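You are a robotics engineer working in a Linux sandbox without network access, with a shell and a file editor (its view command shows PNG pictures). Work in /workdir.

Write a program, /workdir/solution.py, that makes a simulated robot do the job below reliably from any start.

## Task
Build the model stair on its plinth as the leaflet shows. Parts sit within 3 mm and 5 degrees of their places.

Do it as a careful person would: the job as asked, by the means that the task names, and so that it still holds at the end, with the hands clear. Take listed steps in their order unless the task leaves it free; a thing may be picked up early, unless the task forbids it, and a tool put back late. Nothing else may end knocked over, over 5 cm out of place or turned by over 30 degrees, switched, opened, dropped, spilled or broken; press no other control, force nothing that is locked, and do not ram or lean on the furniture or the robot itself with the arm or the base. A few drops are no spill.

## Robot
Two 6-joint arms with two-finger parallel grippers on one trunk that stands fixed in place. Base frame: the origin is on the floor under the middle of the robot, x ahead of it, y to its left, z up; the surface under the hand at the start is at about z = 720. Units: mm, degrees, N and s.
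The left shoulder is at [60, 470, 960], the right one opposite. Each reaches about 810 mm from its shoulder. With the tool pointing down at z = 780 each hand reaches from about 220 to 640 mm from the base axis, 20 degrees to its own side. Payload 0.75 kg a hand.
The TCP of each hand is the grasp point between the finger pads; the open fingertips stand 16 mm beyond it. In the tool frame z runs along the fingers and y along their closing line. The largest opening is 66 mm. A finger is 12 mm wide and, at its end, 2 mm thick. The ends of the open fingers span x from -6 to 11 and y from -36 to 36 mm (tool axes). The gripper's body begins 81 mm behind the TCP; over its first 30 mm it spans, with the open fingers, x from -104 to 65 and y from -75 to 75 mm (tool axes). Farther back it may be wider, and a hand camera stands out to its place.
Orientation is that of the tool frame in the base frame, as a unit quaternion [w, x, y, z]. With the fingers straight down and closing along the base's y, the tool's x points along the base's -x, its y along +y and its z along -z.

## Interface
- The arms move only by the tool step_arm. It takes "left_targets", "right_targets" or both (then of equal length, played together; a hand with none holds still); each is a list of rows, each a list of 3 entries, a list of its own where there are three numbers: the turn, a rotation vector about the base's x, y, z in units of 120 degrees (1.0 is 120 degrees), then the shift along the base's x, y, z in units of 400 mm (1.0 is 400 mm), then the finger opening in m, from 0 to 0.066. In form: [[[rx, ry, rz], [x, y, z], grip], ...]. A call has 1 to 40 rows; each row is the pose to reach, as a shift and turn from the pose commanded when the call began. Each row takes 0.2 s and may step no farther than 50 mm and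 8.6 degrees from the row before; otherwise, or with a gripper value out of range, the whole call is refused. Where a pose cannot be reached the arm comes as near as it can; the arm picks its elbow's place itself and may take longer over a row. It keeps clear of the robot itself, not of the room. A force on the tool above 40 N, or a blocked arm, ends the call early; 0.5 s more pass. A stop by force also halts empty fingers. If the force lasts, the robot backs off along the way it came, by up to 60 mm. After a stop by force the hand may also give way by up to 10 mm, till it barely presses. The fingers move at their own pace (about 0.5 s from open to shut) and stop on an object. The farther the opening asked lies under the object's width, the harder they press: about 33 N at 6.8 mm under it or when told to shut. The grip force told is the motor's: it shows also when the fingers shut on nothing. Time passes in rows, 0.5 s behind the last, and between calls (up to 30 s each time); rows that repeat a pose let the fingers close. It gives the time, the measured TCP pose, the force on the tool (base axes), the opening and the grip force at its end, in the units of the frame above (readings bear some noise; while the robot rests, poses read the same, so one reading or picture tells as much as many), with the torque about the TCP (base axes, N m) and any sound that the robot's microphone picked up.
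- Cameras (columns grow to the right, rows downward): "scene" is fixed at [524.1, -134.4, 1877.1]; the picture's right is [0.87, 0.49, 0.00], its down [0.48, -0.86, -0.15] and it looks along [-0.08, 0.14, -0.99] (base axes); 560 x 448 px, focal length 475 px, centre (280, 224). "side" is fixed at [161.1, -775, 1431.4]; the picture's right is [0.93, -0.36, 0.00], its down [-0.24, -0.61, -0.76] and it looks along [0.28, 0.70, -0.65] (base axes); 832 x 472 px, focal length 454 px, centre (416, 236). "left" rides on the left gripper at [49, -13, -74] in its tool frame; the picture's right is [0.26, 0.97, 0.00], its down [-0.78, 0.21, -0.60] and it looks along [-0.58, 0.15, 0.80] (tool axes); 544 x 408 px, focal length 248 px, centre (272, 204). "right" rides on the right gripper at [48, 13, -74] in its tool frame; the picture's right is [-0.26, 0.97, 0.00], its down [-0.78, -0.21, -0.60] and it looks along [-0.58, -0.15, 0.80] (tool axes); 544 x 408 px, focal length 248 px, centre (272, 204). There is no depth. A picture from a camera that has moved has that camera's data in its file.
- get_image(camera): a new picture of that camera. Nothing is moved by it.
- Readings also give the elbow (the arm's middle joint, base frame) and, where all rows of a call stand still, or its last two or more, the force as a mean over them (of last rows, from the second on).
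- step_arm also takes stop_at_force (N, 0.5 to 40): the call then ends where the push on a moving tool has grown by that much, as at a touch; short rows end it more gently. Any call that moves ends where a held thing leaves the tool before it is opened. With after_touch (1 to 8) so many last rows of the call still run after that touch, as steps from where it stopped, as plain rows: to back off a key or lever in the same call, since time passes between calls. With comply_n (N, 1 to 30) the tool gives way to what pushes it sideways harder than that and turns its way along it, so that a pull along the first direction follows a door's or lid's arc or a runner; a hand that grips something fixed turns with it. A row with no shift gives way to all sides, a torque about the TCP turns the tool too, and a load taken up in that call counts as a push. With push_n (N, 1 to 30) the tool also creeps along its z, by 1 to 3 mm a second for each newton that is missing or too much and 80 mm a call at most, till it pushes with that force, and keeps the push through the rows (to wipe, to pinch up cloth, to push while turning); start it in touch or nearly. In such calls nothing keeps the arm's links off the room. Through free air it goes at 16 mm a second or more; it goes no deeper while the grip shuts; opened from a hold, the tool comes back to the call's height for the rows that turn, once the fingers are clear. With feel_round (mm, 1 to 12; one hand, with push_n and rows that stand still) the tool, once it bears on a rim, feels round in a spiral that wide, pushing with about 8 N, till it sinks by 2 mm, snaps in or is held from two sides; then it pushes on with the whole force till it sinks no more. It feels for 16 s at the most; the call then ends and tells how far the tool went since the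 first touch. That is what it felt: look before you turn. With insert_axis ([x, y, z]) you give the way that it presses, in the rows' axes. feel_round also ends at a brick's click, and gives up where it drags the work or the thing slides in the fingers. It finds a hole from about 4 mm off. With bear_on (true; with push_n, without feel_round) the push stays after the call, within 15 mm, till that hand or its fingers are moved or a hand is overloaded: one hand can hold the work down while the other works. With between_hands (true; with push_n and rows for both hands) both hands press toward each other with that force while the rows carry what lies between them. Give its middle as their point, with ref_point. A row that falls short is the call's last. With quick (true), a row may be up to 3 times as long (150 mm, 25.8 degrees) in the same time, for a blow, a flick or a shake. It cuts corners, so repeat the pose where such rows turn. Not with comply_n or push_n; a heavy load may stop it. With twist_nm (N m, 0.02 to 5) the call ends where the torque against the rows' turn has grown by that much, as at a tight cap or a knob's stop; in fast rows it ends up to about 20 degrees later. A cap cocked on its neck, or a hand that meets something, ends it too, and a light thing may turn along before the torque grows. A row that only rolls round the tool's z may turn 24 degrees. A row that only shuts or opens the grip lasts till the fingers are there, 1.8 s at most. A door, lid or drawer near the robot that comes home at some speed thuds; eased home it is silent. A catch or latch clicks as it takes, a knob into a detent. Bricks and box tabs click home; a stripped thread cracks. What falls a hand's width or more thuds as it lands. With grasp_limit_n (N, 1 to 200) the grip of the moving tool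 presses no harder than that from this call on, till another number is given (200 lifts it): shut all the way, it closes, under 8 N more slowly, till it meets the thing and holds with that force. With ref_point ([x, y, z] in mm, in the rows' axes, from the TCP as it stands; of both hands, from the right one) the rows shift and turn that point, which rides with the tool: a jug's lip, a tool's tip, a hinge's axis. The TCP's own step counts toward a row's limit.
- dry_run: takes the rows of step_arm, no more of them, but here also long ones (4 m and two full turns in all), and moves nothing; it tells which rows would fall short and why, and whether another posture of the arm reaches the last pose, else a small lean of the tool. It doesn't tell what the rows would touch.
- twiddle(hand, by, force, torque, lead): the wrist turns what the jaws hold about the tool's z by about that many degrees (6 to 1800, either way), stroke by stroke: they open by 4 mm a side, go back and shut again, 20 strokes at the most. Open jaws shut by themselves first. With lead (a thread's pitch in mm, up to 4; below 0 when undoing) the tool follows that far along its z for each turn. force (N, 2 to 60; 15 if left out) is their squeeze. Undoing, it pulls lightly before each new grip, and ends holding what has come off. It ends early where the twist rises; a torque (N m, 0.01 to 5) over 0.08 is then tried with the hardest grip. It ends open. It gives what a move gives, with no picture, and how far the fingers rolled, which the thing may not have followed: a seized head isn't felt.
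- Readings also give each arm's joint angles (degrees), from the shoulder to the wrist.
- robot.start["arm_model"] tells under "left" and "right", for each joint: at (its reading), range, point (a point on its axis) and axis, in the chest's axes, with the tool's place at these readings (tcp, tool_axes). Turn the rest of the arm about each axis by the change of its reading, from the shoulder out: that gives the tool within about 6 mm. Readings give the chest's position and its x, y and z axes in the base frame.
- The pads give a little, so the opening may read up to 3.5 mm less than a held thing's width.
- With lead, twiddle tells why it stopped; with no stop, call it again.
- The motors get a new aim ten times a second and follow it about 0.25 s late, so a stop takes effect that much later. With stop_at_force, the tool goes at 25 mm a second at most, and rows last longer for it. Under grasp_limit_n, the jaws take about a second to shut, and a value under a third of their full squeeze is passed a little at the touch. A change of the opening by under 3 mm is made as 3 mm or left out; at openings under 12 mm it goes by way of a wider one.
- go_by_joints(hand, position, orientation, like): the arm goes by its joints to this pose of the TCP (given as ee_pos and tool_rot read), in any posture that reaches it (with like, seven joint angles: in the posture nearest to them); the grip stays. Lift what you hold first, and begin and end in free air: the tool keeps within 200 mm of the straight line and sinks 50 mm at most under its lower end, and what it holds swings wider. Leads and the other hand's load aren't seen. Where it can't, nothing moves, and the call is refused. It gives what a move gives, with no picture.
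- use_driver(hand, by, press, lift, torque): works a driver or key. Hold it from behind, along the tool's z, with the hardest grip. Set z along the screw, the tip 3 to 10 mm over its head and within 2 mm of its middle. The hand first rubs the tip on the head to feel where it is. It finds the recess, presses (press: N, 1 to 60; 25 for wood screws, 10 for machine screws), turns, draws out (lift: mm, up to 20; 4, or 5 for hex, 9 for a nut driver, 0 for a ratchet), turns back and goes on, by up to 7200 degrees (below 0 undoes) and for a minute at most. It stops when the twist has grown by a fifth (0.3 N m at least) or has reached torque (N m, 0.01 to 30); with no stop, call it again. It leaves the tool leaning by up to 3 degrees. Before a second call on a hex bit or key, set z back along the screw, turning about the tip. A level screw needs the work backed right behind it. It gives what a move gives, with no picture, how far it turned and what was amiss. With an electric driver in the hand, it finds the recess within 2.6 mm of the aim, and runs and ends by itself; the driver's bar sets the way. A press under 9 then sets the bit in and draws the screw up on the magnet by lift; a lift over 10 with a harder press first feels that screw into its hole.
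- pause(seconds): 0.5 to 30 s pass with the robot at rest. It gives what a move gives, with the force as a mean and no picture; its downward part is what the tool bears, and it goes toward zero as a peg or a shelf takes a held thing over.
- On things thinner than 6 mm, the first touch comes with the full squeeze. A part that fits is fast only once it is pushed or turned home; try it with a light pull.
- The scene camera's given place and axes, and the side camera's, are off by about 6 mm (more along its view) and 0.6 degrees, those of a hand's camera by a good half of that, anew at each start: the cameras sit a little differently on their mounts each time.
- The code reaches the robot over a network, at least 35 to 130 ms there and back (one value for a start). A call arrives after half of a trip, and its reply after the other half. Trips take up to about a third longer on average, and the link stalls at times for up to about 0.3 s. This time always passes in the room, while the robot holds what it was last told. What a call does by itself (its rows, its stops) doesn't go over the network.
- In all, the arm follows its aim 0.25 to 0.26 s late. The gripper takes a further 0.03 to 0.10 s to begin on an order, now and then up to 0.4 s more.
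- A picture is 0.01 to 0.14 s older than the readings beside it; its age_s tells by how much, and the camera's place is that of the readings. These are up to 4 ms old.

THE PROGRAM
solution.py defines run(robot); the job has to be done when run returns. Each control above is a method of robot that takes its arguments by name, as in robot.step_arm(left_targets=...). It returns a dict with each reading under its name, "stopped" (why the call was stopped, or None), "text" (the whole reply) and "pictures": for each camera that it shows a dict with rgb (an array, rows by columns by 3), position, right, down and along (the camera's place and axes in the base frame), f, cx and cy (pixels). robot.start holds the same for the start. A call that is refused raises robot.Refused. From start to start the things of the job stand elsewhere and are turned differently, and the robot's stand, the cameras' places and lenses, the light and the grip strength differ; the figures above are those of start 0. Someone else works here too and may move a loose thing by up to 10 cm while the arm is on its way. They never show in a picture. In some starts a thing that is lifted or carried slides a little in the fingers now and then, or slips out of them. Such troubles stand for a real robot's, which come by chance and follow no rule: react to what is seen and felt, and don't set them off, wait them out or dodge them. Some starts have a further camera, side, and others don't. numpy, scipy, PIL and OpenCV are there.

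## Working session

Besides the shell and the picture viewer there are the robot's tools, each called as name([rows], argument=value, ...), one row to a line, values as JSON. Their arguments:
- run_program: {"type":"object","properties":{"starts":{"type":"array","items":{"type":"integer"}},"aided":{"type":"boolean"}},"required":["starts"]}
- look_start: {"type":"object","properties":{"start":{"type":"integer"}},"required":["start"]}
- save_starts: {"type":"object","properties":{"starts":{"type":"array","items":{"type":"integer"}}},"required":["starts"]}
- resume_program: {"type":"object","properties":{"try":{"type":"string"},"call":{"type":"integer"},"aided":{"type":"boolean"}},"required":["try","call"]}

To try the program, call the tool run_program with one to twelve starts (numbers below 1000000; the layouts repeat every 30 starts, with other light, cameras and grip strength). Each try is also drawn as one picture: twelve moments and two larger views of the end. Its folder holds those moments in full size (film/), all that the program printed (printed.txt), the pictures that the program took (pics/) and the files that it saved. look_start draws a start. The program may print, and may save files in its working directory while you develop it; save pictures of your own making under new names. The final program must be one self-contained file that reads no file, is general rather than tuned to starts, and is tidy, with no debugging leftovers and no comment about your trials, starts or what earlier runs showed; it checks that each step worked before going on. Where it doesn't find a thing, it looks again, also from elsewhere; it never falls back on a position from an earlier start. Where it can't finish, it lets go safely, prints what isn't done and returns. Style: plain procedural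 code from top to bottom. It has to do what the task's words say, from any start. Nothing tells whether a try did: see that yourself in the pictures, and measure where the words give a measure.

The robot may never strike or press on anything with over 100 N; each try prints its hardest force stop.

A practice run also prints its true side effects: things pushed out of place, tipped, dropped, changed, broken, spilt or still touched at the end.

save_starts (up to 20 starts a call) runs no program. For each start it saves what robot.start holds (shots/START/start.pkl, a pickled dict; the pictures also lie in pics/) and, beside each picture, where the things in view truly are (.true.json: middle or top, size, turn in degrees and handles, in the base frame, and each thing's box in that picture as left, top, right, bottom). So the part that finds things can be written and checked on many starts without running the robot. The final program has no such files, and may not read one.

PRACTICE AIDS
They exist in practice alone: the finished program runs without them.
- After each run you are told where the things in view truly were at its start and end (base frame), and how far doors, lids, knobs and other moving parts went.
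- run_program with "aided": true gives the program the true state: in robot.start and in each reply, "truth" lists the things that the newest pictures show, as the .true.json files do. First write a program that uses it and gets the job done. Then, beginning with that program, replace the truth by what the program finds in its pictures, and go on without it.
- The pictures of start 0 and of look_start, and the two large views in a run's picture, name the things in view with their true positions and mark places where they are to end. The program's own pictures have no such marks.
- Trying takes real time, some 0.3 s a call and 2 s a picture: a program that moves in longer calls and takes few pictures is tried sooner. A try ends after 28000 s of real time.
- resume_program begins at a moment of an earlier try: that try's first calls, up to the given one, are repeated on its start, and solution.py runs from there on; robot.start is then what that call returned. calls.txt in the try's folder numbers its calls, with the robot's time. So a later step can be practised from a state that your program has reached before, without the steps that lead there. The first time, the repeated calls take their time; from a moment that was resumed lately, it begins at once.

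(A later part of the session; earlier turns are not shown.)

View /workdir/tmp/a.png

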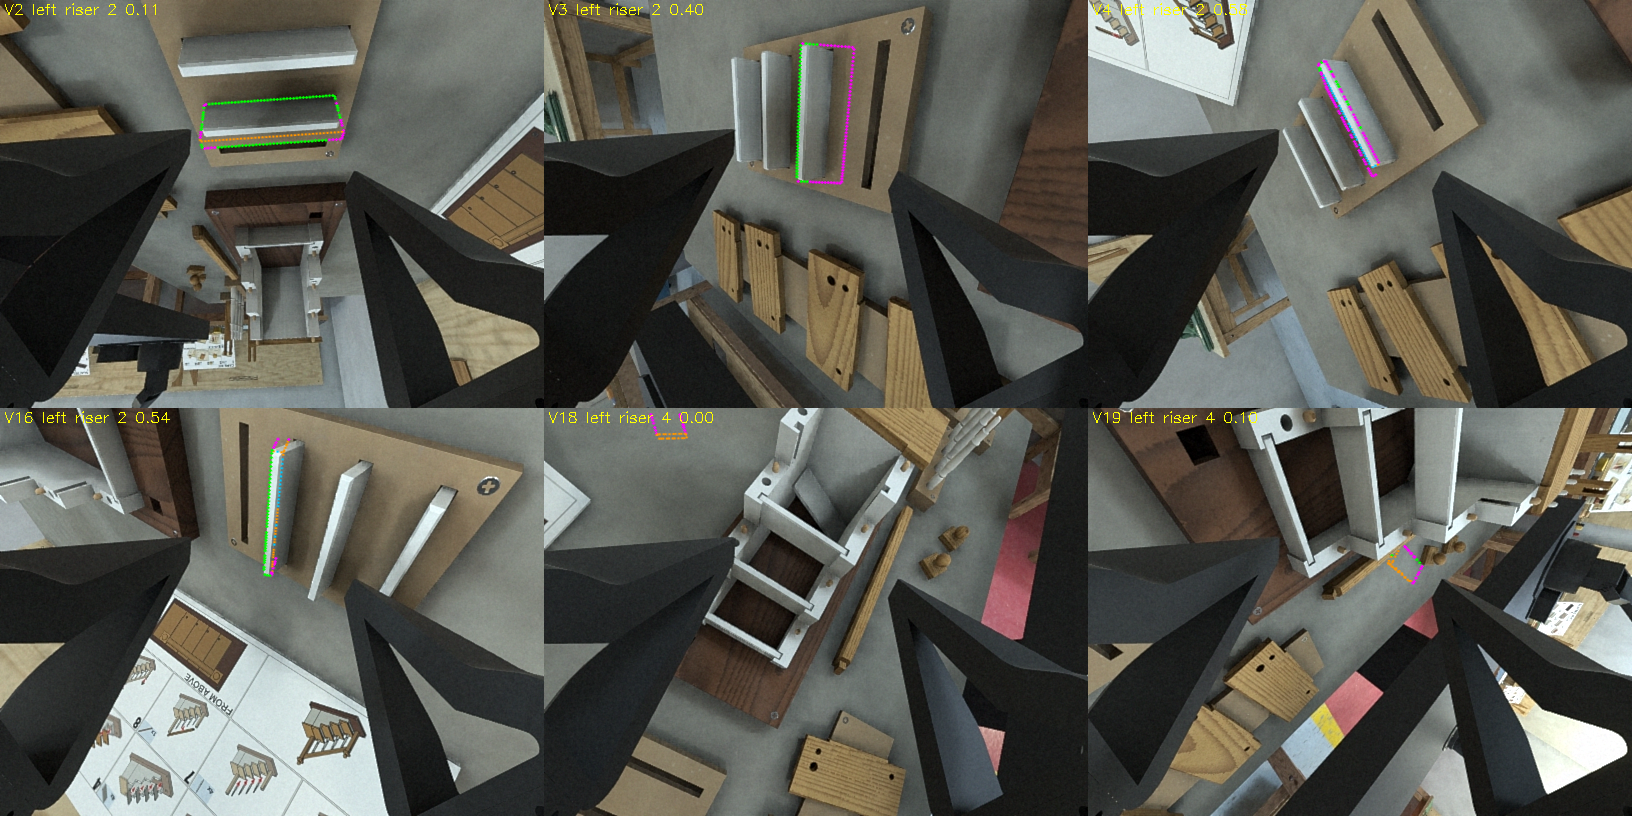

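```bash
cd /workdir; sed -n '/STATE tread 1/,$p' runs/038_start21/log.txt | grep -E "STATE|INJECT|LOST|inspect|PLAN|PUT|GIVEN|SET DOWN|AMISS|RESEAT|STOP|in hand|closed" | sed 's/array//g; s/  */ /g; s/^\[\([0-9]*\) [0-9|]*\]/\1/; s/\. / /g; s/\.\]/]/g; s/\.,/,/g; s/\[ /[/g; s/TRUE.*//; s/tool moved.*//' | cut -c1-130 | sed -n '16,110p'
```

```text
418 PLAN tread 1 1.25 0 15.42 left at [57 1 2] dir [-0.2 0 -1 ] cl [-0 1 0] -> right at [24 -0 2] dir [0.8 0 0.6] cl [0 -1 -0] -> 
430 closed 52.1 for 52.6 
433 in hand 0.55 [-0.58 -0.02 0.01 -0.06 -0.16 0.07] 52.1
433 PLAN tread 1 1.38 0 9.43 right at [24 -0 2] dir [0.8 0 0.6] cl [0 -1 0] -> left at [-57 1 -0] dir [0.3 0 -0.9] cl [0 1 0]
444 closed 49.3 for 50.1 
447 in hand 0.75 [-1.56 -0.62 3.49 0.47 -0.89 -0.24] 49.3
447 PLAN tread 1 1.5 0 0.61 left at [-60 2 2] dir [0.3 0 -0.9] cl [0 1 0]
471 PUT tread 1 0.8 [-0.06 0.21 0.19 -0.04 0.01 0.03]
473 STATE tread 2 call 473
476 inspect V51 tread 2 [0.5 0.5 0.5 0.33 0.18 0.17] [-1 0 7] [-162 147 11] 
476 PLAN tread 2 0 0 15.84 left at [55 1 -0] dir [-0 0 -1] cl [0 1 0] -> right at [23 -0 3] dir [0.3 0 0.9] cl [0 -1 -0] -> left a
485 closed 49.3 for 50.1 
487 in hand 0.72 [-0.07 -0.29 -0.63 -0.23 -0.39 0.4 ] 49.3
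487 PLAN tread 2 0.12 0 14.84 left at [55 1 -1] dir [-0 -0 -1] cl [-0 1 -0] -> right at [23 -0 3] dir [0.5 0 0.9] cl [0 -1 -0] -> 
488 INJECT 13 21
491 LOST tread 2 0.0 [-117.48 -127.84 249.99]
496 inspect V53 tread 2 [0.18 0.18 0.17 0.15 0.04 0.01] [-2 -4 140] [-226 -65 8] 
498 inspect V54 tread 2 [0.74 0.56 0.36 0.25 0.06 0.06] [-168 61 -0] [-230 -68 3] 
498 PLAN tread 2 1.12 0 23.43 right LEAN 11 at [57 1 0] dir [0 0 1] cl [0 -1 0] -> left at [-57 1 -0] dir [0.2 0 -1 ] cl [-0 -1 -0
508 closed 0.0 for 50.1 
513 inspect V55 tread 2 [0.65 0.62 0.47 0.09 0.05 0.05] [-163 73 -1] [-241 -77 4] 
515 inspect V56 tread 2 [0.72 0.72 0.55 0.23 0.09 0.08] [-163 73 -1] [-241 -77 3] 
515 PLAN tread 2 2.12 0 21.92 right LEAN 11 at [56 1 0] dir [0 0 1] cl [0 -1 0] -> left at [-57 1 -0] dir [0.3 0 -0.9] cl [-0 -1 -
523 closed 0.0 for 50.1 
528 inspect V57 tread 2 [0.56 0.12 0.06 0.03 0.02 0.01] [-158 84 -1] [-255 -85 3] 
530 inspect V58 tread 2 [0.64 0.64 0.64 0.5 0.5 0.32] [-158 85 -1] [-255 -85 3] 
530 PLAN tread 2 3.12 1.5 28.86 right LEAN 11 at [55 1 0] dir [-0.5 0 0.9] cl [0 1 0] -> left at [-57 1 -0] dir [0.8 0 -0.6] cl [0
541 closed 0.0 for 50.1 
546 inspect V59 tread 2 [0.48 0.01 0.01 0 0 0 ] [-148 100 -2] [-268 -82 4] 
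548 inspect V60 tread 2 [0.6 0.59 0.46 0.45 0.19 0.19] [-148 100 -1] [-269 -83 3] 
548 PLAN tread 2 4.12 3 43.78 right LEAN 22 at [57 1 0] dir [-0.6 0 0.8] cl [0 1 0] -> left at [-57 1 -0] dir [0.5 0 -0.9] cl [0 1
560 closed 0.0 for 50.1 
565 inspect V61 tread 2 [0] [-150 99 -2] [-271 -88 3] 
573 inspect V64 tread 2 [0.34 0.34 0.27 0.23 0.23 0.21] [0 -0 -2] [-176 394 12] 
575 inspect V65 tread 2 [0.42 0.42 0.42 0.38 0.31 0.31] [-1 -0 -2] [-176 394 12] 
577 inspect V66 tread 2 [0.56 0.54 0.53 0.53 0.53 0.52] [-1 -0 -2] [-176 394 12] 
577 PLAN tread 2 5.12 0 18.14 left at [57 1 -0] dir [-0.6 0 -0.8] cl [0 1 0] -> right at [-1 -0 3] dir [-0.5 0 0.9] cl [0 1 0] -> 
589 closed 49.3 for 50.1 
591 in hand 0.8 [0.42 -0.27 0.77 0.19 0.48 0.09] 49.3
591 PLAN tread 2 5.25 0 15.34 left at [58 1 -0] dir [-0.6 0 -0.8] cl [0 1 0] -> right at [23 -0 3] dir [0.5 0 0.9] cl [0 -1 -0] ->
601 closed 52.1 for 52.6 
604 in hand 0.75 [-1.01 0.35 0.4 -0.23 0.38 0.73] 52.1
604 PLAN tread 2 5.38 0 9.87 right at [22 0 3] dir [0.5 0 0.9] cl [-0 -1 0] -> left at [-57 1 -0] dir [0.6 0 -0.8] cl [-0 -1 -0]
620 closed 49.3 for 50.1 
623 in hand 0.79 [0.01 0.05 -0.72 -0 -0.61 -0.04] 49.3
623 PLAN tread 2 5.5 0 1.89 left at [-57 1 -1] dir [0.7 0 -0.8] cl [-0 -1 -0]
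650 PUT tread 2 0.82 [-0.32 0.14 0.13 -0.04 -0.02 -0.08]
652 STATE tread 3 call 652
660 inspect V69 tread 3 [0.04 0.04 0.03 0.03 0.03 0.02] [-26 -25 82] [-211 -211 19] 
662 inspect V70 tread 3 [0.03 0.03 0.02 0.02 0.02 0.02] [-24 -17 112] [-194 -194 28] 
675 inspect V75 tread 3 [0.47 0.47 0.47 0.47 0.37 0.37] [1 0 7] [-166 317 12] 
677 inspect V76 tread 3 [0.66 0.66 0.66 0.65 0.63 0.63] [-0 0 7] [-166 317 12] 
677 PLAN tread 3 0 0 11.01 left at [55 1 -0] dir [-0 0 -1] cl [0 1 0] -> right at [-57 1 -0] dir [0.8 0 -0.6] cl [-0 -1 -0]
686 closed 49.3 for 50.1 
688 in hand 0.71 [-0.13 -0.34 -0.46 -0.19 -0.34 -0.25] 49.3
688 PLAN tread 3 0.12 0 10.06 left at [55 1 -1] dir [-0 -0 -1] cl [0 1 -0] -> right at [-57 1 -0] dir [0.8 0 -0.6] cl [-0 -1 -0]
689 INJECT 1 17
692 LOST tread 3 0.0 [-179.77 -1.38 109.85]
697 inspect V78 tread 3 [0.07 0.06 0.05 0.04 0.04 0.04] [0 -0 0] [-2 75 54] 
699 inspect V79 tread 3 [0.17 0.04 0.03 0.03 0.03 0.02] [1 -0 0] [0 69 49] 
701 inspect V80 tread 3 [0.42 0.08 0.08 0.07 0.05 0.05] [1 0 1] [0 67 48] 
701 PLAN tread 3 1.12 0 7.38 left at [-57 1 -0] dir [0.8 0 -0.6] cl [0 1 0]
712 closed 49.3 for 50.1 
714 in hand 0.57 [-0.67 -0.02 -1.6 0.03 9.54 -0.11] 49.3
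714 PLAN tread 3 1.25 0 3.24 left at [-56 1 -2] dir [0.9 0 -0.5] cl [0 1 0]
715 LOST tread 3 0.0 [-1.96 -8.07 152.24]
715 STOPPED left stopped in row 6 (left hand): the held thing left the tool; the commanded pose is now the measured one [-1.0, 2.4
718 AMISS tread 1
718 PUT tread 1 0 [0 0 0 0 0 0]
721 PUT tread 1 0.08 [0 0 0 0 0 0]
723 PUT tread 1 0.07 [0 0 0 0 0 0]
723 AMISS tread 2
723 PUT tread 2 0 [0 0 0 0 0 0]
725 PUT tread 2 0.06 [0 0 0 0 0 0]
727 PUT tread 2 0.17 [0 0 0 0 0 0]
731 inspect V82 tread 3 [0.71 0.71 0.71 0.7 0.7 0.52] [-29 20 68] [-5 49 73] 
733 inspect V83 tread 3 [0.72 0.71 0.71 0.71 0.21 0.15] [-31 20 68] [-4 48 72] 
733 PLAN tread 3 2.25 0 1.55 left at [23 -0 -3] dir [0.2 0 -1 ] cl [0 1 0]
744 closed 52.1 for 52.6 
746 in hand 0.72 [-0.43 -0.23 0.27 -0.18 -0.31 0.27] 52.1
746 PLAN tread 3 2.38 0 0.76 left at [22 0 -3] dir [0.2 -0 -1 ] cl [-0 1 -0]
791 PUT tread 3 0.69 [-0.4 0.28 0.21 0.36 0.1 -0.09]
793 STATE tread 1 call 793
799 inspect V85 tread 1 [0.88 0.88 0.88 0.88 0.88 0.69] [-133 -120 1] [122 52 4] 
801 inspect V86 tread 1 [0.87 0.87 0.87 0.87 0.86 0.86] [-132 -120 2] [122 52 4] 
801 PLAN tread 1 0 0 27.87 left LEAN 11 at [57 1 0] dir [0 0 1] cl [0 -1 0] -> right at [-2 -0 -2] dir [-0.6 0 -0.8] cl [-0 -1 0] 
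809 closed 0.0 for 50.1 
814 inspect V87 tread 1 [0.92 0.9 0.9 0.89 0.71 0.71] [-138 -114 1] [142 47 4] 
816 inspect V88 tread 1 [0.93 0.92 0.92 0.92 0.92 0.92] [-138 -114 1] [142 47 4] 
816 PLAN tread 1 1 1.5 31.94 left LEAN 11 at [57 1 0] dir [0 0 1] cl [0 -1 0] -> right at [21 -0 -3] dir [-0.3 0 -0.9] cl [0 1 0] 
827 closed 0.0 for 50.1 
832 inspect V89 tread 1 [0.86 0.86 0.86 0.85 0.68 0.68] [-150 -97 1] [154 39 4] 
834 inspect V90 tread 1 [0.9 0.9 0.9 0.9 0.89 0.89] [-151 -97 1] [154 39 3] 
834 PLAN tread 1 2 1.5 46.86 left LEAN 22 at [0 -0 -0] dir [0 0 1] cl [0 -1 0] -> right at [56 1 -0] dir [-1 0 -0.2] cl [-0 -1 0] 
844 closed 0.0 for 52.6 
```

```bash
cd /workdir; ls; wc -l src/*.py; cat build.py; cat tmp/ed.py; cat devhook.py
```

```text
__pycache__
ba.py
build.py
dev.py
devhook.py
f.sh
geo.py
lg.sh
mont.py
old
olddev.py
pics
plot.py
r.sh
runs
sh.py
shots
shw.py
sm.py
solution.py
src
start0
tmp
vw.py
x.txt
xlib.py
   226 src/a_geom.py
   221 src/b_arm.py
   180 src/c_kit.py
   206 src/d_see.py
   303 src/e_plan.py
   350 src/f_look.py
   437 src/g_job.py
  1923 total
# usage: build.py final | build.py [last_part_index] [state file]
import sys,glob
text='\n\n'.join(open(f).read() for f in sorted(glob.glob('/workdir/src/*.py')))
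if sys.argv[1:2]==['final']:
    text=''.join(l for l in text.splitlines(True) if not l.rstrip().endswith('#D'))
else:
    text+='\n\n'+open('/workdir/devhook.py').read()+'\nDROP=%r'%[d for d in __import__('os').environ.get('DROP','').split(',') if d]+'\nLAST=%s\nRESUME=%r\n'%(sys.argv[1] if sys.argv[1:] else 99,glob.glob('/workdir/runs/%s*/st/%s.pkl'%tuple(sys.argv[2:4]))[0] if sys.argv[2:] else None)
    if sys.argv[2:]:
        import pickle;print('resume at call',pickle.load(open(glob.glob('/workdir/runs/%s*/st/%s.pkl'%tuple(sys.argv[2:4]))[0],'rb'))['calls'])
open('/workdir/solution.py','w').write(text);compile(text,'solution.py','exec');print(text.count('\n'),'lines')
def sub(f,a,b):
    f='/workdir/src/'+[n for n in __import__('os').listdir('/workdir/src') if n.startswith(f)][0]
    s=open(f).read();assert s.count(a)==1,(f,a,s.count(a));open(f,'w').write(s.replace(a,b))
def between(f,a,b,new):
    f='/workdir/src/'+[n for n in __import__('os').listdir('/workdir/src') if n.startswith(f)][0]
    s=open(f).read();i=s.index(a);j=s.index(b,i) if b else len(s);open(f,'w').write(s[:i]+new+s[j:])
# development helpers (not part of the final program)
import pickle,time,os
from PIL import Image
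np.set_printoptions(precision=2,suppress=True,linewidth=200)
DEV=dict(f=None,calls=0,clock=0,shots=0,trace=[],t0=time.time(),save=True,quiet=False)
def log(*a):
    if DEV['quiet']: return
    a=[round(float(x),2) if isinstance(x,(float,np.floating)) else x for x in a]
    print('[%d %.0f|%.0f]'%(DEV['calls'],DEV['clock'],time.time()-DEV['t0']),*a,file=DEV['f'],flush=True)
def trace(*a): DEV['trace'].append((DEV['calls'],)+a)
def overlay(view,sets,scale=2,crop=None,M=None):
    im=cv2.resize(np.ascontiguousarray(view['rgb']),None,fx=scale,fy=scale,interpolation=cv2.INTER_CUBIC)
    for e in sets:
        if not len(e['points']): continue
        e=dict(e,view=view)
        px,across,off,match,con=cross_sections(e,np.eye(4) if M is None else M,3)
        pl,m=peaks_of(off,match,con); g=(m*np.exp(-.5*(pl/.8)**2)).max(1)
        for p,gg,su in zip(px,g,e['sure']):
            q=(p+.5)*scale-.5
            if np.abs(q).max()<5000: cv2.circle(im,(int(q[0]*16),int(q[1]*16)),14 if su else 9,((0,255,0) if su else (0,200,255)) if gg>.3 else (255,0,255) if su else (255,150,0),-1,cv2.LINE_AA,4)
    if crop: im=im[int(crop[1]*scale):int(crop[3]*scale),int(crop[0]*scale):int(crop[2]*scale)]
    return im
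def shot(view,edges,M,name,quality,x,left,spread):
    if DEV['quiet']: return
    DEV['shots']+=1;n=DEV['shots'];who=view['arm']['name'] if 'arm' in view else 'scene'
    log('   #%d'%n,who,name,'n',len(edges['points']),'q',quality,'x',x,'sd',np.sqrt(np.diag(left)).round(2))
    if DEV['save']:
        os.makedirs('dbg',exist_ok=True)
        pickle.dump(dict(png=cv2.imencode('.jpg',view['rgb'],[cv2.IMWRITE_JPEG_QUALITY,96,cv2.IMWRITE_JPEG_SAMPLING_FACTOR,cv2.IMWRITE_JPEG_SAMPLING_FACTOR_444])[1],f=view['f'],centre=view['centre'],T=view['T'],M=M,name=name,who=who,q=quality,
            poses=DEV['poses']() if 'poses' in DEV else None,
            edges={k:(v.astype(np.float32) if v.dtype==float else v) for k,v in edges.items() if k!='view'}),open('dbg/%d.pkl'%n,'wb'))
class Proxy:
    def __init__(s,r): s.r=r;s.start=r.start
    def __getattr__(s,n):
        def f(**k):
            DEV['calls']+=1;o=getattr(s.r,n)(**k);DEV['clock']=o.get('clock',DEV['clock'])
            if n=='get_image': DEV['truth']=o.get('truth')
            r={a:b for a,b in o.items() if a not in('pictures','text') and not a.startswith('chest')}
            r['cams']={c:{a:b for a,b in p.items() if a!='rgb'} for c,p in (o.get('pictures') or {}).items()} if n=='get_image' else None
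            w=DEV.get('world');trace(n,k if n!='step_arm' else {a:len(b) if isinstance(b,list) else b for a,b in k.items()},r,DEV.pop('batch',None),w and {a['name']:(a['held'] and a['held']['name']) for a in w['arms'].values()})
            return o
        return f
def keep_state(world,tag):
    w={k:v for k,v in world.items() if k not in('robot','fixed','furniture','parts','arms')}
    w['parts']=[{k:v for k,v in p.items() if k not in('kind','place')} for p in world['parts']]
    w['arms']={n:dict(a,held=a['held'] and a['held']['name']) for n,a in world['arms'].items()}
    w['leaflet']=world['furniture'][2][1];w['calls']=DEV['calls']
    os.makedirs('st',exist_ok=True);pickle.dump(w,open('st/%s.pkl'%tag.replace(' ','_'),'wb'));pickle.dump(DEV['trace'],open('trace.pkl','wb'))
    log('STATE',tag,'call',DEV['calls'])
def load_state(world,path):
    w=pickle.load(open(path,'rb'))
    for p,s in zip(world['parts'],w.pop('parts')): p.update(s)
    arms=w.pop('arms');leaf=w.pop('leaflet');DEV['calls']=w.pop('calls');world.update(w)
    for n,a in arms.items():
        a.setdefault('skew',np.zeros(6));a.setdefault('read',links_of(a['q'])[2]);a['errors']=world['errors'][a['span']];a['held']=next((p for p in world['parts'] if p['name']==a['held']),None)
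    world['arms']=arms;world['furniture']=[(BENCH_TOP,np.eye(4)),(STAND,world['base']),(LEAFLET,leaf)]
_new_world,_survey,_build_in,_run=new_world,survey,build_in,run
NAMES=['plain string','bored string']+['%s %d'%(n,k) for n in('riser','tread') for k in(1,2,3,4)]+['short post','tall post']+['spindle %d'%k for k in(1,2,3,4)]+['handrail','lower cap','upper cap']
class Enough(Exception): pass
def new_world(robot):
    DEV['f']=open('log.txt','w');DEV['t0']=time.time()
    if RESUME:
        world=dict(parts=parts_list(),fixed=[(f,np.eye(4)) for f in [PLINTH]+RACKS]);load_state(world,RESUME)
    else: world=_new_world(robot)
    world['robot']=Proxy(robot);DEV['world']=world
    DEV['poses']=lambda:{p['name']:(pose_of(world,p),p['done'],p['holder']) for p in world['parts'] if p['T'] is not None}|{n:(tool(a),a['width'],a['q']) for n,a in world['arms'].items()}
    return world
def survey(world): return bool(RESUME) or _survey(world)
def build_in(world,part):
    keep_state(world,part['name'])
    if NAMES.index(part['name'])>LAST: raise Enough
    if not _build_in(world,part) and DROP and part['name'][-6:]!='string':
        log('GIVEN UP',part['name']);empty_hands(world);world['parts'].remove(part)
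        return True
    return part['done']
def run(robot):
    try: _run(robot);log('FINISHED',[p['name'] for p in DEV['world']['parts'] if not p['done']])
    except Enough: pass
    finally: pickle.dump(DEV['trace'],open('trace.pkl','wb'))
def desc(g,r=None): return ('LEAN %.0f '%size(turn_of(inverse(g)@r)) if r is not None and size(turn_of(inverse(g)@r))>1 else '')+'at %s dir %s cl %s'%(carry(g,[PAD,0,13]).round(0),g[:3,2].round(1),g[:3,1].round(0))
def keep_view(world,views,part,found):
    if DEV['quiet']: return
    DEV['views']=DEV.get('views',0)+1;n=DEV['views'];k=part['kind']
    log('inspect' if 'colour' in views[0] else 'afar','V%d'%n,part['name'],np.array([f[0] for f in found[:6]]),found and turn_of(found[0][1]).round(0),found and carry(found[0][1],k['middle']).round(0),'TRUE',DEV.get('truth') and [carry(world['base'],t['centre']).round(0) for t in DEV['truth'] if part['name'].split()[0] in t['name'] or part['name'].split()[-1] in t['name']])
    if DEV['save']:
        os.makedirs('vw',exist_ok=True);v=views[-1]
        pickle.dump(dict(png=cv2.imencode('.png',v['rgb'])[1],f=v['f'],centre=v['centre'],T=v['T'],who=v['arm']['name'] if 'arm' in v else 'scene',name=part['name'],poses=DEV['poses'](),found=found,pair=len(views),truth=DEV.get('truth'),nrests=len(part['rests'])),open('vw/%d.pkl'%n,'wb'))
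_send,_take=send,take
def take(world,part,hold):
    ok=_take(world,part,hold)
    if ok and part['name'] not in DEV.setdefault('dropped',set()) and any(part['name'].startswith(d) for d in DROP):
        DEV['dropped'].add(part['name']);DEV['fuse']=np.random.default_rng().uniform(0.05,1.05)
    return ok
def send(world,arm,aims):
    if DEV.get('fuse') and arm['held'] and len(aims)>9:
        n=max(1,int(min(DEV.pop('fuse'),1)*len(aims)));_send(world,arm,aims[:n]);log('INJECT',n,len(aims))
        for g in (0.066,0): world['robot'].step_arm(**{arm['name']+'_targets':[[[0,0,0],[0,0,0],g]]*3})
        return _send(world,arm,aims[n:] or aims[-1:])
    return _send(world,arm,aims)
```

```bash
cd /workdir; cat src/g_job.py
```

```text
# ---------------------------------------------------------------- handling the parts

IN_HAND = (1, 0.3, 1, 0.8, 1.5, 0.8)


def travel(world, arm, *goals):
    """Takes an arm to the first of these sets of joint angles that it can get to, round whatever is in the way."""
    for berth, goal in [(1, goal) for goal in goals[:3]] + [(berth, goal) for goal in goals[:1] for berth in (0.4, 0.15, 0)]:
        path = route(world, arm, goal, berth)
        log('travel', arm['name'], goal.round(0), berth, None if path is None else len(path))  #D
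        if path is not None:
            arm['sag'], arm['play'] = 0.5 * arm['sag'], 0.8 * arm['play']
            arrived = drive(world, arm, path, 0.2 + 0.6 * berth)
            learn(arm, goal if arrived else arm['q'])
            return arrived
    return False


def park(world, arm):
    return np.abs(arm['q'] - PARK).max() < 8 or travel(world, arm, PARK)


def steer(world, arm, T, within):
    """Brings the tool to T, again and again until the fingertips are within that many mm of their place."""
    for _ in range(3):
        if size(carry(tool(arm), PINCH) - carry(T, PINCH)) < within:
            break
        if not glide(world, arm, T):
            return False
    return True


def back_away(world, arm):
    return glide(world, arm, tool(arm) @ frame(-BACK_OFF[-1] * EZ), pace=0.25)


def let_go(world, part, T):
    """Opens the hand that holds the part, which is then taken to be at T, and draws it back."""
    arm = world['arms'][part['holder']]
    part.update(T=T, holder=None, last=T[:3, 3])
    arm['held'] = None
    set_fingers(world, arm, opening_for(part['width'], 7))
    back_away(world, arm)
    set_fingers(world, arm, opening_for(part['width'], 20))


def calibrate(world, arm):
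    """Looks at the plinth and the racks from several sides until the arm's errors are known."""
    side, good = 1 if arm['name'] == 'left' else -1, 0
    for spot in ((-60, 200, 10), (0, 0, 30), (-60, 200, 10), (0, 280, 20), (0, 60, 20), (-100, 300, 10), (0, 100, 20)):
        points = np.multiply(spot, (1, side, 1)) + np.array(corners_of(-70, 70, -90, 90, 20, 20))
        far, last = ((230, 300), [tool(arm)[:3, 3]]) if good else ((330, 380), [])
        if good < 4 and travel(world, arm, *viewpoints(world, arm, points, far, crosswise=last)):
            good += (look(world, [arm]) or 0) > FAIR
    log('calibrated', arm['name'], good, arm['errors'])  #D
    return park(world, arm) and good > 1


def face(world, points, far, part=None, crosswise=()):
    """Brings an empty hand's camera to where it sees points well from about that far; gives the arm, or None."""
    for arm in sorted(world['arms'].values(), key=lambda arm: size(arm['base'][:3, 3] - points.mean(0))):
        park(world, other_arm(world, arm))
        if travel(world, arm, *viewpoints(world, arm, points, (far, far + 90), part, crosswise)):
            set_fingers(world, arm, WIDEST)
            return arm


def close_up(world, part, crosswise):
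    points = carry(part['T'], np.vstack([part['kind']['skin'][::4]] + [part['kind']['feet']] * 6))
    return face(world, points, 130 + size(np.ptp(points, axis=0)) / 3, part, crosswise)


def steady_view(world, arm):
    """A hand's view, with the camera's frame corrected by the standing things in it."""
    view = hand_view(world, arm)
    locate(world, [view])
    return dict(view, T=tool(arm) @ arm['mount'])


def unlike(kind, A, B):
    """Whether a part at pose A sticks out well beyond where it would be at pose B."""
    return depth_in(kind['form'], carry(inverse(B) @ A, kind['skin'])).min() < -4


def inspect(world, part, T):
    """Looks closely for the part near the pose T; if it has moved or fallen, or may lie another way, from more than one side."""
    kind, found, views, loose = part['kind'], [(0, T)], [], 0.5 if len(part['rests']) == 1 else 2
    for again in range(4):
        part['T'] = found[0][1]
        middle, length = carry(part['T'], kind['middle']), part['T'][:3, kind['extent'].argmax()]
        arm = close_up(world, part, [view['T'][:3, 3] for view in views] + [middle + 999 * length])
        if not arm:
            break
        views = views[-1:] + [traced(world, steady_view(world, arm), part, (middle, size(kind['extent']) / 2 + 25))]
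        found = candidates(world, views, part, [T for _, T in found[:4]])
        keep_view(world, views, part, found)  #D
        best, part['T'] = found[0]
        rival = any(score > 0.8 * best and unlike(kind, other, part['T']) for score, other in found)
        moved = size(carry(part['T'], kind['middle']) - middle) > 20
        if best > 0.4 and (again > 1 or not rival) if again else best > 0.25 and not (loose > 1 or rival or moved):
            doubt_part(world, 1.5, 1.5, loose, loose, loose, 2)
            locate(world, views[-1:], part)
            return True
        if best < 0.1 + 0.07 * again:
            break
    part['T'] = None
    return False


def follow_up(world, view, part, near):
    """Looks closely at the two spots where a view from afar makes the part likeliest."""
    found = candidates(world, [traced(world, view, part, near)], part, count=3)
    keep_view(world, [view], part, found)  #D
    if not found:
        return False
    best = distinct_best(np.array([score for score, _ in found]), carry(np.array([T for _, T in found]), [part['kind']['middle']]), 40, 2)
    return any(inspect(world, part, found[k][1]) for k in best if found[k][0] > 0.1)


def find(world, part):
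    """Finds a loose part: where it was, else by the scene camera, else by looking all over the bench with the hands."""
    if part['T'] is not None and inspect(world, part, part['T']):
        return True
    for arm in world['arms'].values():
        park(world, arm)
    log('scene', part['name'])  #D
    if follow_up(world, scene_view(world), part, None):
        return True
    part['rests'] = part['kind']['rests']
    spots = sorted(grid((110, 110), (420, 210), 0, 0, 0, 0)[:, :3] - 50 * EX, key=lambda spot: size(spot - part['last']))
    for spot in [part['last'] * (1, 1, 0.3)] + spots[:9]:
        log('sweep', part['name'], spot)  #D
        arm = face(world, spot + np.array(corners_of(-80, 80, -80, 80, 10, 10)), 260)
        if arm and follow_up(world, steady_view(world, arm), part, (spot, 200)):
            return True
    return False


def pinch(world, part, arm, grasp, width, reach):
    """Brings open fingers round the part, looking on the way, and shuts them; tells whether they hold it."""
    if not part['holder']:
        park(world, other_arm(world, arm))
    planned, others = pose_of(world, part), things(world, part)
    slack = next((s for s in (10, 7) if room(carry(planned @ reach, finger_points(width + s))[None], 0, others) > 0.7), 5)
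    set_fingers(world, arm, opening_for(width, slack))
    if not travel(world, arm, joints_for(arm, planned @ reach @ frame(-BACK_OFF[-1] * EZ))) or part['T'] is None:
        return False
    doubt_part(world, *(IN_HAND if part['holder'] else (0.5, 0.5, 0.3, 0.5, 0.5, 0.6)))
    for back, within in ((22, 1.5), (12, 1.5), (0, 1.2)):
        match = look(world, [arm], part, GOOD if back > 12 else FAIR) if back else None
        unseen = match is not None and match < 0.3 and not part['racked']
        if unseen or not steer(world, arm, pose_of(world, part) @ reach @ frame(-back * EZ), within) or part['T'] is None:
            back_away(world, arm)
            return False
    log('  seen', part['name'], gap(pose_of(world, part), planned))  #D
    pose = pose_of(world, part)
    set_fingers(world, arm, 0)
    log('  closed', arm['width'], 'for', width, 'tool moved', gap(tool(arm), pose @ reach))  #D
    part['racked'] = False
    if not max(0.8, width - 4.5) < arm['width'] < width + 2:
        set_fingers(world, arm, opening_for(width, slack))
        back_away(world, arm)
        return False
    slide = gap(inverse(tool(arm)) @ pose, inverse(grasp), PINCH)
    part.update(T=motion(slide * (1, 0, 1, 0, 1, 0), PINCH) @ inverse(grasp), holder=arm['name'], width=width)
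    arm['held'] = part
    return True


def take(world, part, hold):
    """Picks the part up or takes it from the other hand."""
    arm, grasp, width, reach, pose = hold
    giver, given = world['arms'].get(part['holder']), part.get('width')
    if giver and not (park(world, arm) and part['holder'] and travel(world, giver, joints_for(giver, pose @ inverse(part['T'])))):
        return False
    if giver:
        doubt_part(world, *IN_HAND)
        look(world, [giver], part, FAIR)
    rise = 0 if giver else way_out(world, part)[0][2, 3] - part['T'][2, 3]
    if not pinch(world, part, arm, grasp, width, reach):
        return False
    if giver:
        giver['held'] = None
        set_fingers(world, giver, opening_for(given, 12))
        back_away(world, giver)
    else:
        glide(world, arm, frame(rise * EZ) @ tool(arm), 0.15)
    if part['holder']:
        doubt_part(world, *IN_HAND)
        match = look(world, [arm], part)
        log('  in hand', match, gap(part['T'], inverse(grasp), PINCH), arm['width'])  #D
    return part['holder'] is not None


def set_down(world, part):
    """Lays the held part on a free spot of the bench."""
    arm, pose = world['arms'][part['holder']], resting_place(world, part)
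    log('SET DOWN', part['name'], None if pose is None else (pose[:3, 3], turn_of(pose)))  #D
    if pose is None:
        return False
    goal = pose @ inverse(part['T'])
    park(world, other_arm(world, arm))
    if not (travel(world, arm, joints_for(arm, frame(40 * EZ) @ goal)) and follow(world, arm, [frame(-2 * EZ) @ goal], 0.1)):
        return False
    let_go(world, part, pose)
    part['rests'] = part['kind']['rests']
    return True


def short_of(world, part, eyes, goal, enough):
    """Looks how far each of the held part's feet is from where it is at goal."""
    world['doubt'] += BEARING[part['holder']]
    match = locate(world, [hand_view(world, eye) for eye in eyes], part, enough) or 0
    log('  lower', *DEV.pop('step', (0, 0)), match, 'h', carry(pose_of(world, part) - part['place'], part['kind']['feet'])[:, 2].max(), 'off', gap(pose_of(world, part), part['place']), 'F', DEV['trace'][-len(eyes) - 1][3][part['holder'] + '_ft_force'])  #D
    return carry(pose_of(world, part) - goal, part['kind']['feet'])


def line_up(world, part, eyes, goal, enough, attempt):
    """Moves the held part to goal again and again until it is seen to hang just there."""
    for _ in range(7):
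        if not glide(world, eyes[0], goal @ inverse(part['T']), 0.06):
            return False
        offsets = short_of(world, part, eyes, goal, enough)
        if size(offsets[:, :2]).max() < 0.7 + 0.1 * attempt and offsets[:, 2].max() < 2.5:
            return True
    return False


def lower_in(world, part, eyes, above, goal, enough, attempt):
    """Lowers the held part from above to goal a step at a time. It gives up on a rim; further in it stirs the part about.

    A snug part is first brought back against the stair, which deflects a hand sideways. Later attempts aim a little aside."""
    arm, snug, stuck = eyes[0], part['kind']['snug'], 0
    aside = CHANCE.normal(size=3) * (1, 1 - snug, 0) * min(0.3 * attempt, 1.2) + snug * np.array([1 if arm['name'] == 'right' else -1, -0.9, 0])
    drop, mouth = goal[2, 3] - part['place'][2, 3], above[2, 3] - goal[2, 3] - 7
    _, out, height = carry(pose_of(world, part) - goal, part['kind']['feet']).max(0)
    for _ in range(16):
        tucking = snug and out > 1.6 and height > 6.5
        if stuck > (0 if tucking or height > max(mouth, 7.5 - drop) else 3):
            break
        level = height + 0.5 if tucking else max(height - (8 if height < mouth else 7), -2)
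        star = carry(spin(EZ, CHANCE.uniform(0, 360) + 144 * np.arange(6)), (0.4 + 0.7 * stuck) * EX)
        spots = aside + level * EZ + np.vstack([star[:6 * (stuck > 1 and not snug)], np.zeros(3)])
        if not follow(world, arm, frame(spots) @ goal @ inverse(part['T']), 0.06):
            return False
        DEV['step'] = stuck, level  #D
        before, (_, out, height) = height, short_of(world, part, eyes, goal, enough).max(0)
        if height < 2.5 + max(stuck * (1 - 0.3 * snug) - drop, 0):
            return True
        stuck = 0 if height < before - 3 or (tucking and out < 1.6) else stuck + 1 + snug * stuck
    return False


def seated(world, part, eyes):
    """Looks whether a part that was let go sits in its place; where that isn't clear, again from other sides."""
    kind = part['kind']
    for enough in (0.5, 0.45, 0.35):
        part['T'] = part['place']
        doubt_part(world, 0.6, 0.6, 1, 0.7, 0.7, 0.7)
        match = (look(world, eyes, part) if eyes else None) or 0
        off = gap(part['T'], part['place'], carry(part['place'], kind['middle']))
        farthest = size(carry(part['T'] - part['place'], kind['form']['corners'])).max()
        log('PUT', part['name'], match, off)  #D
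        if match > enough and size(off[:3]) < 2.2 and size(off[3:]) < 3.5 and farthest < (2.5 if kind['snug'] or kind['dropped'] else 6):
            part['T'] = part['place']
            return True
        part['racked'] = match > 0.5
        if enough > 0.35:
            eyes = [arm for arm in [close_up(world, part, [tool(eye)[:3, 3] for eye in eyes[-1:]])] if arm]
    if not part['racked']:
        part.update(T=None, rests=kind['rests'], last=part['place'][:3, 3])
    return False


def work_home(world, part, above, goal, margin, attempts):
    """Takes the held part from that margin over the pose above down to goal, watched by the other hand, and lets go there."""
    arm = world['arms'][part['holder']]
    watcher, posts = other_arm(world, arm), watch_post(world, part, above, goal)
    set_fingers(world, watcher, WIDEST)
    eyes = [arm, watcher] if travel(world, watcher, *posts) else [arm]
    if not part['holder']:
        return False
    doubt_part(world, *IN_HAND)
    for attempt in attempts:
        for pose in (frame(margin * EZ) @ above, above):
            match = look(world, eyes, part) or 0
            log('  at', match, gap(pose_of(world, part), part['place']))  #D
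            if match < 0.3 or not glide(world, arm, pose @ inverse(part['T']), 0.1):
                return False
        enough = min(match - 0.1, GOOD)
        if (line_up(world, part, eyes, goal, enough, attempt) if part['kind']['dropped'] else
                lower_in(world, part, eyes, above, goal, enough, attempt)):
            let_go(world, part, part['place'])
            return seated(world, part, eyes)
        if not (part['holder'] and follow(world, arm, [frame(1.4 * margin * EZ) @ above @ inverse(part['T'])], 0.1)):
            break
    return False


def put(world, part, leniency, tries):
    """Brings the held part to its place and sets it in; tells whether it sits there."""
    arm, kind = world['arms'][part['holder']], part['kind']
    widths = np.full(len(kind['turns']), part['width'])
    costs, ways = place_costs(world, arm, part, kind['turns'] @ inverse(part['T']), widths, leniency + 2)
    part['T'] = part['T'] @ inverse(kind['turns'][costs.argmin()])
    first, above, goal = [part['place'] @ pose for pose in kind['ways'][ways[costs.argmin()]][1]]
    park(world, other_arm(world, arm))
    if not (part['holder'] and travel(world, arm, joints_for(arm, first @ inverse(part['T'])))):
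        return False
    done = work_home(world, part, above, goal, 7, range(tries, tries + 6))
    if part['holder']:
        glide(world, arm, first @ inverse(part['T']))
    return done


def reseat(world, part):
    """Pinches a part that is a little out of its place and works it home without taking it out."""
    kind, arms, goal = part['kind'], list(world['arms'].values()), part['place'] @ part['kind']['ways'][0][1][2]
    above = frame(np.clip(carry(part['T'] - goal, kind['feet'])[:, 2].max() + 2, 3, 12) * EZ) @ goal
    costs = [stance_costs(world, arm, part, kind['grasps'], kind['widths'], [above, goal, part['T']], 7, 1.5) for arm in arms]
    costs = costs + kind['costs'] + CHANCE.uniform(0, 0.5, len(kind['costs']))
    side, best = np.unravel_index(costs.argmin(), costs.shape)
    log('RESEAT', part['name'], costs.min(), arms[side]['name'], desc(kind['grasps'][best]))  #D
    if costs.min() == np.inf or not pinch(world, part, arms[side], kind['grasps'][best], kind['widths'][best], kind['grasps'][best]):
        return False
    done = work_home(world, part, above, goal, 1, range(4))
    if part['holder']:
        let_go(world, part, pose_of(world, part))
        return seated(world, part, [])
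    return done


def empty_hands(world):
    for arm in world['arms'].values():
        any(set_down(world, arm['held']) for _ in range(3) if arm['held'])
    return not any(arm['held'] for arm in world['arms'].values())


def mend(world, latest):
    """Looks whether the parts set before the latest are still in their places, and sees to those that aren't."""
    views = [steady_view(world, arm) for arm in world['arms'].values()]
    doubted = [part for part in world['parts'] if part['done'] and part is not latest and any(amiss(world, view, part) for view in views)]
    for part in doubted:
        log('AMISS', part['name'])  #D
        if empty_hands(world):
            part['done'] = False
            part['done'] = seated(world, part, []) or any(reseat(world, part) for _ in range(3) if part['T'] is not None)


def choose_among_twins(world, part):
    """Of the loose parts that are just like this one, gives it the one that is easiest to bring."""
    twins = [p for p in world['parts'] if p['kind'] is part['kind'] and not (p['done'] or p['racked'] or p['T'] is None)]
    if len(twins) > 1:
        best = min(twins, key=lambda twin: plan(dict(world, parts=[p for p in world['parts'] if p is not twin]),
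                                                dict(twin, place=part['place']))[1])
        for key in ('T', 'last', 'rests'):
            part[key], best[key] = best[key], part[key]


def build_in(world, part):
    """Does whatever it takes to get one part into its place."""
    choose_among_twins(world, part)
    setbacks = 0
    while setbacks < 9 and not part['done']:
        if not (part['holder'] or part['racked'] or find(world, part)):
            setbacks += 4
            continue
        for leniency in (0, 1.5, 3):
            holds, cost = plan(world, part, leniency, min(setbacks, 3))
            if holds:
                break
        log('PLAN', part['name'], setbacks, leniency, cost, holds and ' -> '.join(h[0]['name'] + ' ' + desc(h[1], h[3]) for h in holds))  #D
        if not holds or (part['holder'] and int(setbacks) in (3, 6)):
            part['racked'] = False
            setbacks += 1 if part['holder'] and set_down(world, part) else 3
        elif part['holder'] and len(holds) == 1:
            part['done'] = put(world, part, leniency, int(setbacks))
            setbacks += 1
            mend(world, part)
        else:
            setbacks += 0.125 if take(world, part, holds[bool(part['holder'])]) else 1
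    return part['done']


def clear_early(world, part):
    """Moves a loose part to a handier spot if the stair would be in the way of picking it up when its turn comes."""
    turn_comes = [p['name'] for p in world['parts']].index(part['name'])
    later = dict(world, parts=[dict(p, T=p['place']) for p in world['parts'][:turn_comes]] + world['parts'][turn_comes:])
    for leniency in (0, 0, 1.5):
        if part['T'] is not None and easiest_pick(later, part, 0)[1] < max(6, easiest_pick(world, part, 1.5)[1] + 3):
            return
        if find(world, part):
            hold, cost = easiest_pick(world, part, leniency)
            log('EARLY', part['name'], leniency, cost, easiest_pick(later, part, 0)[1], hold[0]['name'], desc(hold[1], hold[3]))  #D
            if cost < easiest_pick(later, part, 0)[1] - 3 and take(world, part, hold):
                any(set_down(world, part) for _ in range(3) if part['holder'])


def survey(world):
    """Parks the arms, finds the bench and the loose parts, and calibrates both arms."""
    for arm in world['arms'].values():
        fit_mount(world['robot'].start, arm)
        set_aim(world, arm, world['robot'].start)
        drive(world, arm, [PARK], 0.8)
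    if not any(fit_bench(world) for _ in range(3)):
        return False
    view = scene_view(world)
    fit_leaflet(world, view)
    for part in 2 * world['parts']:
        if part['T'] is None:
            found = candidates(world, [traced(world, view, part)], part, count=3)
            part['T'] = found[0][1] if found and found[0][0] > 0.22 else None
            log('survey', part['name'], np.array([f[0] for f in found]), found and (found[0][1][:3, 3], turn_of(found[0][1])))  #D
    return all([calibrate(world, arm) for arm in world['arms'].values()])


def new_world(robot):
    errors = np.zeros(54)
    arms = {name: new_arm(robot.start, name, errors, slice(24 * k, 24 * k + 24)) for k, name in enumerate(SHOULDERS)}
    return dict(robot=robot, errors=errors, doubt=block_diag(ARM_DOUBT, ARM_DOUBT, np.eye(6)), parts=parts_list(),
                arms=arms, fixed=[(form, np.eye(4)) for form in [PLINTH] + RACKS])


def run(robot):
    world = new_world(robot)
    if survey(world):
        for part in world['parts'][-3:]:
            clear_early(world, part)
        for _ in range(len(world['parts']) + 6):
            part = next((part for part in world['parts'] if not part['done']), None)
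            if not (part and empty_hands(world) and build_in(world, part)):
                break
        empty_hands(world)
        for arm in world['arms'].values():
            park(world, arm)
    missing = [part['name'] for part in world['parts'] if not part['done']]
    print('Not done: ' + ', '.join(missing) if missing else 'The stair is built.')
```

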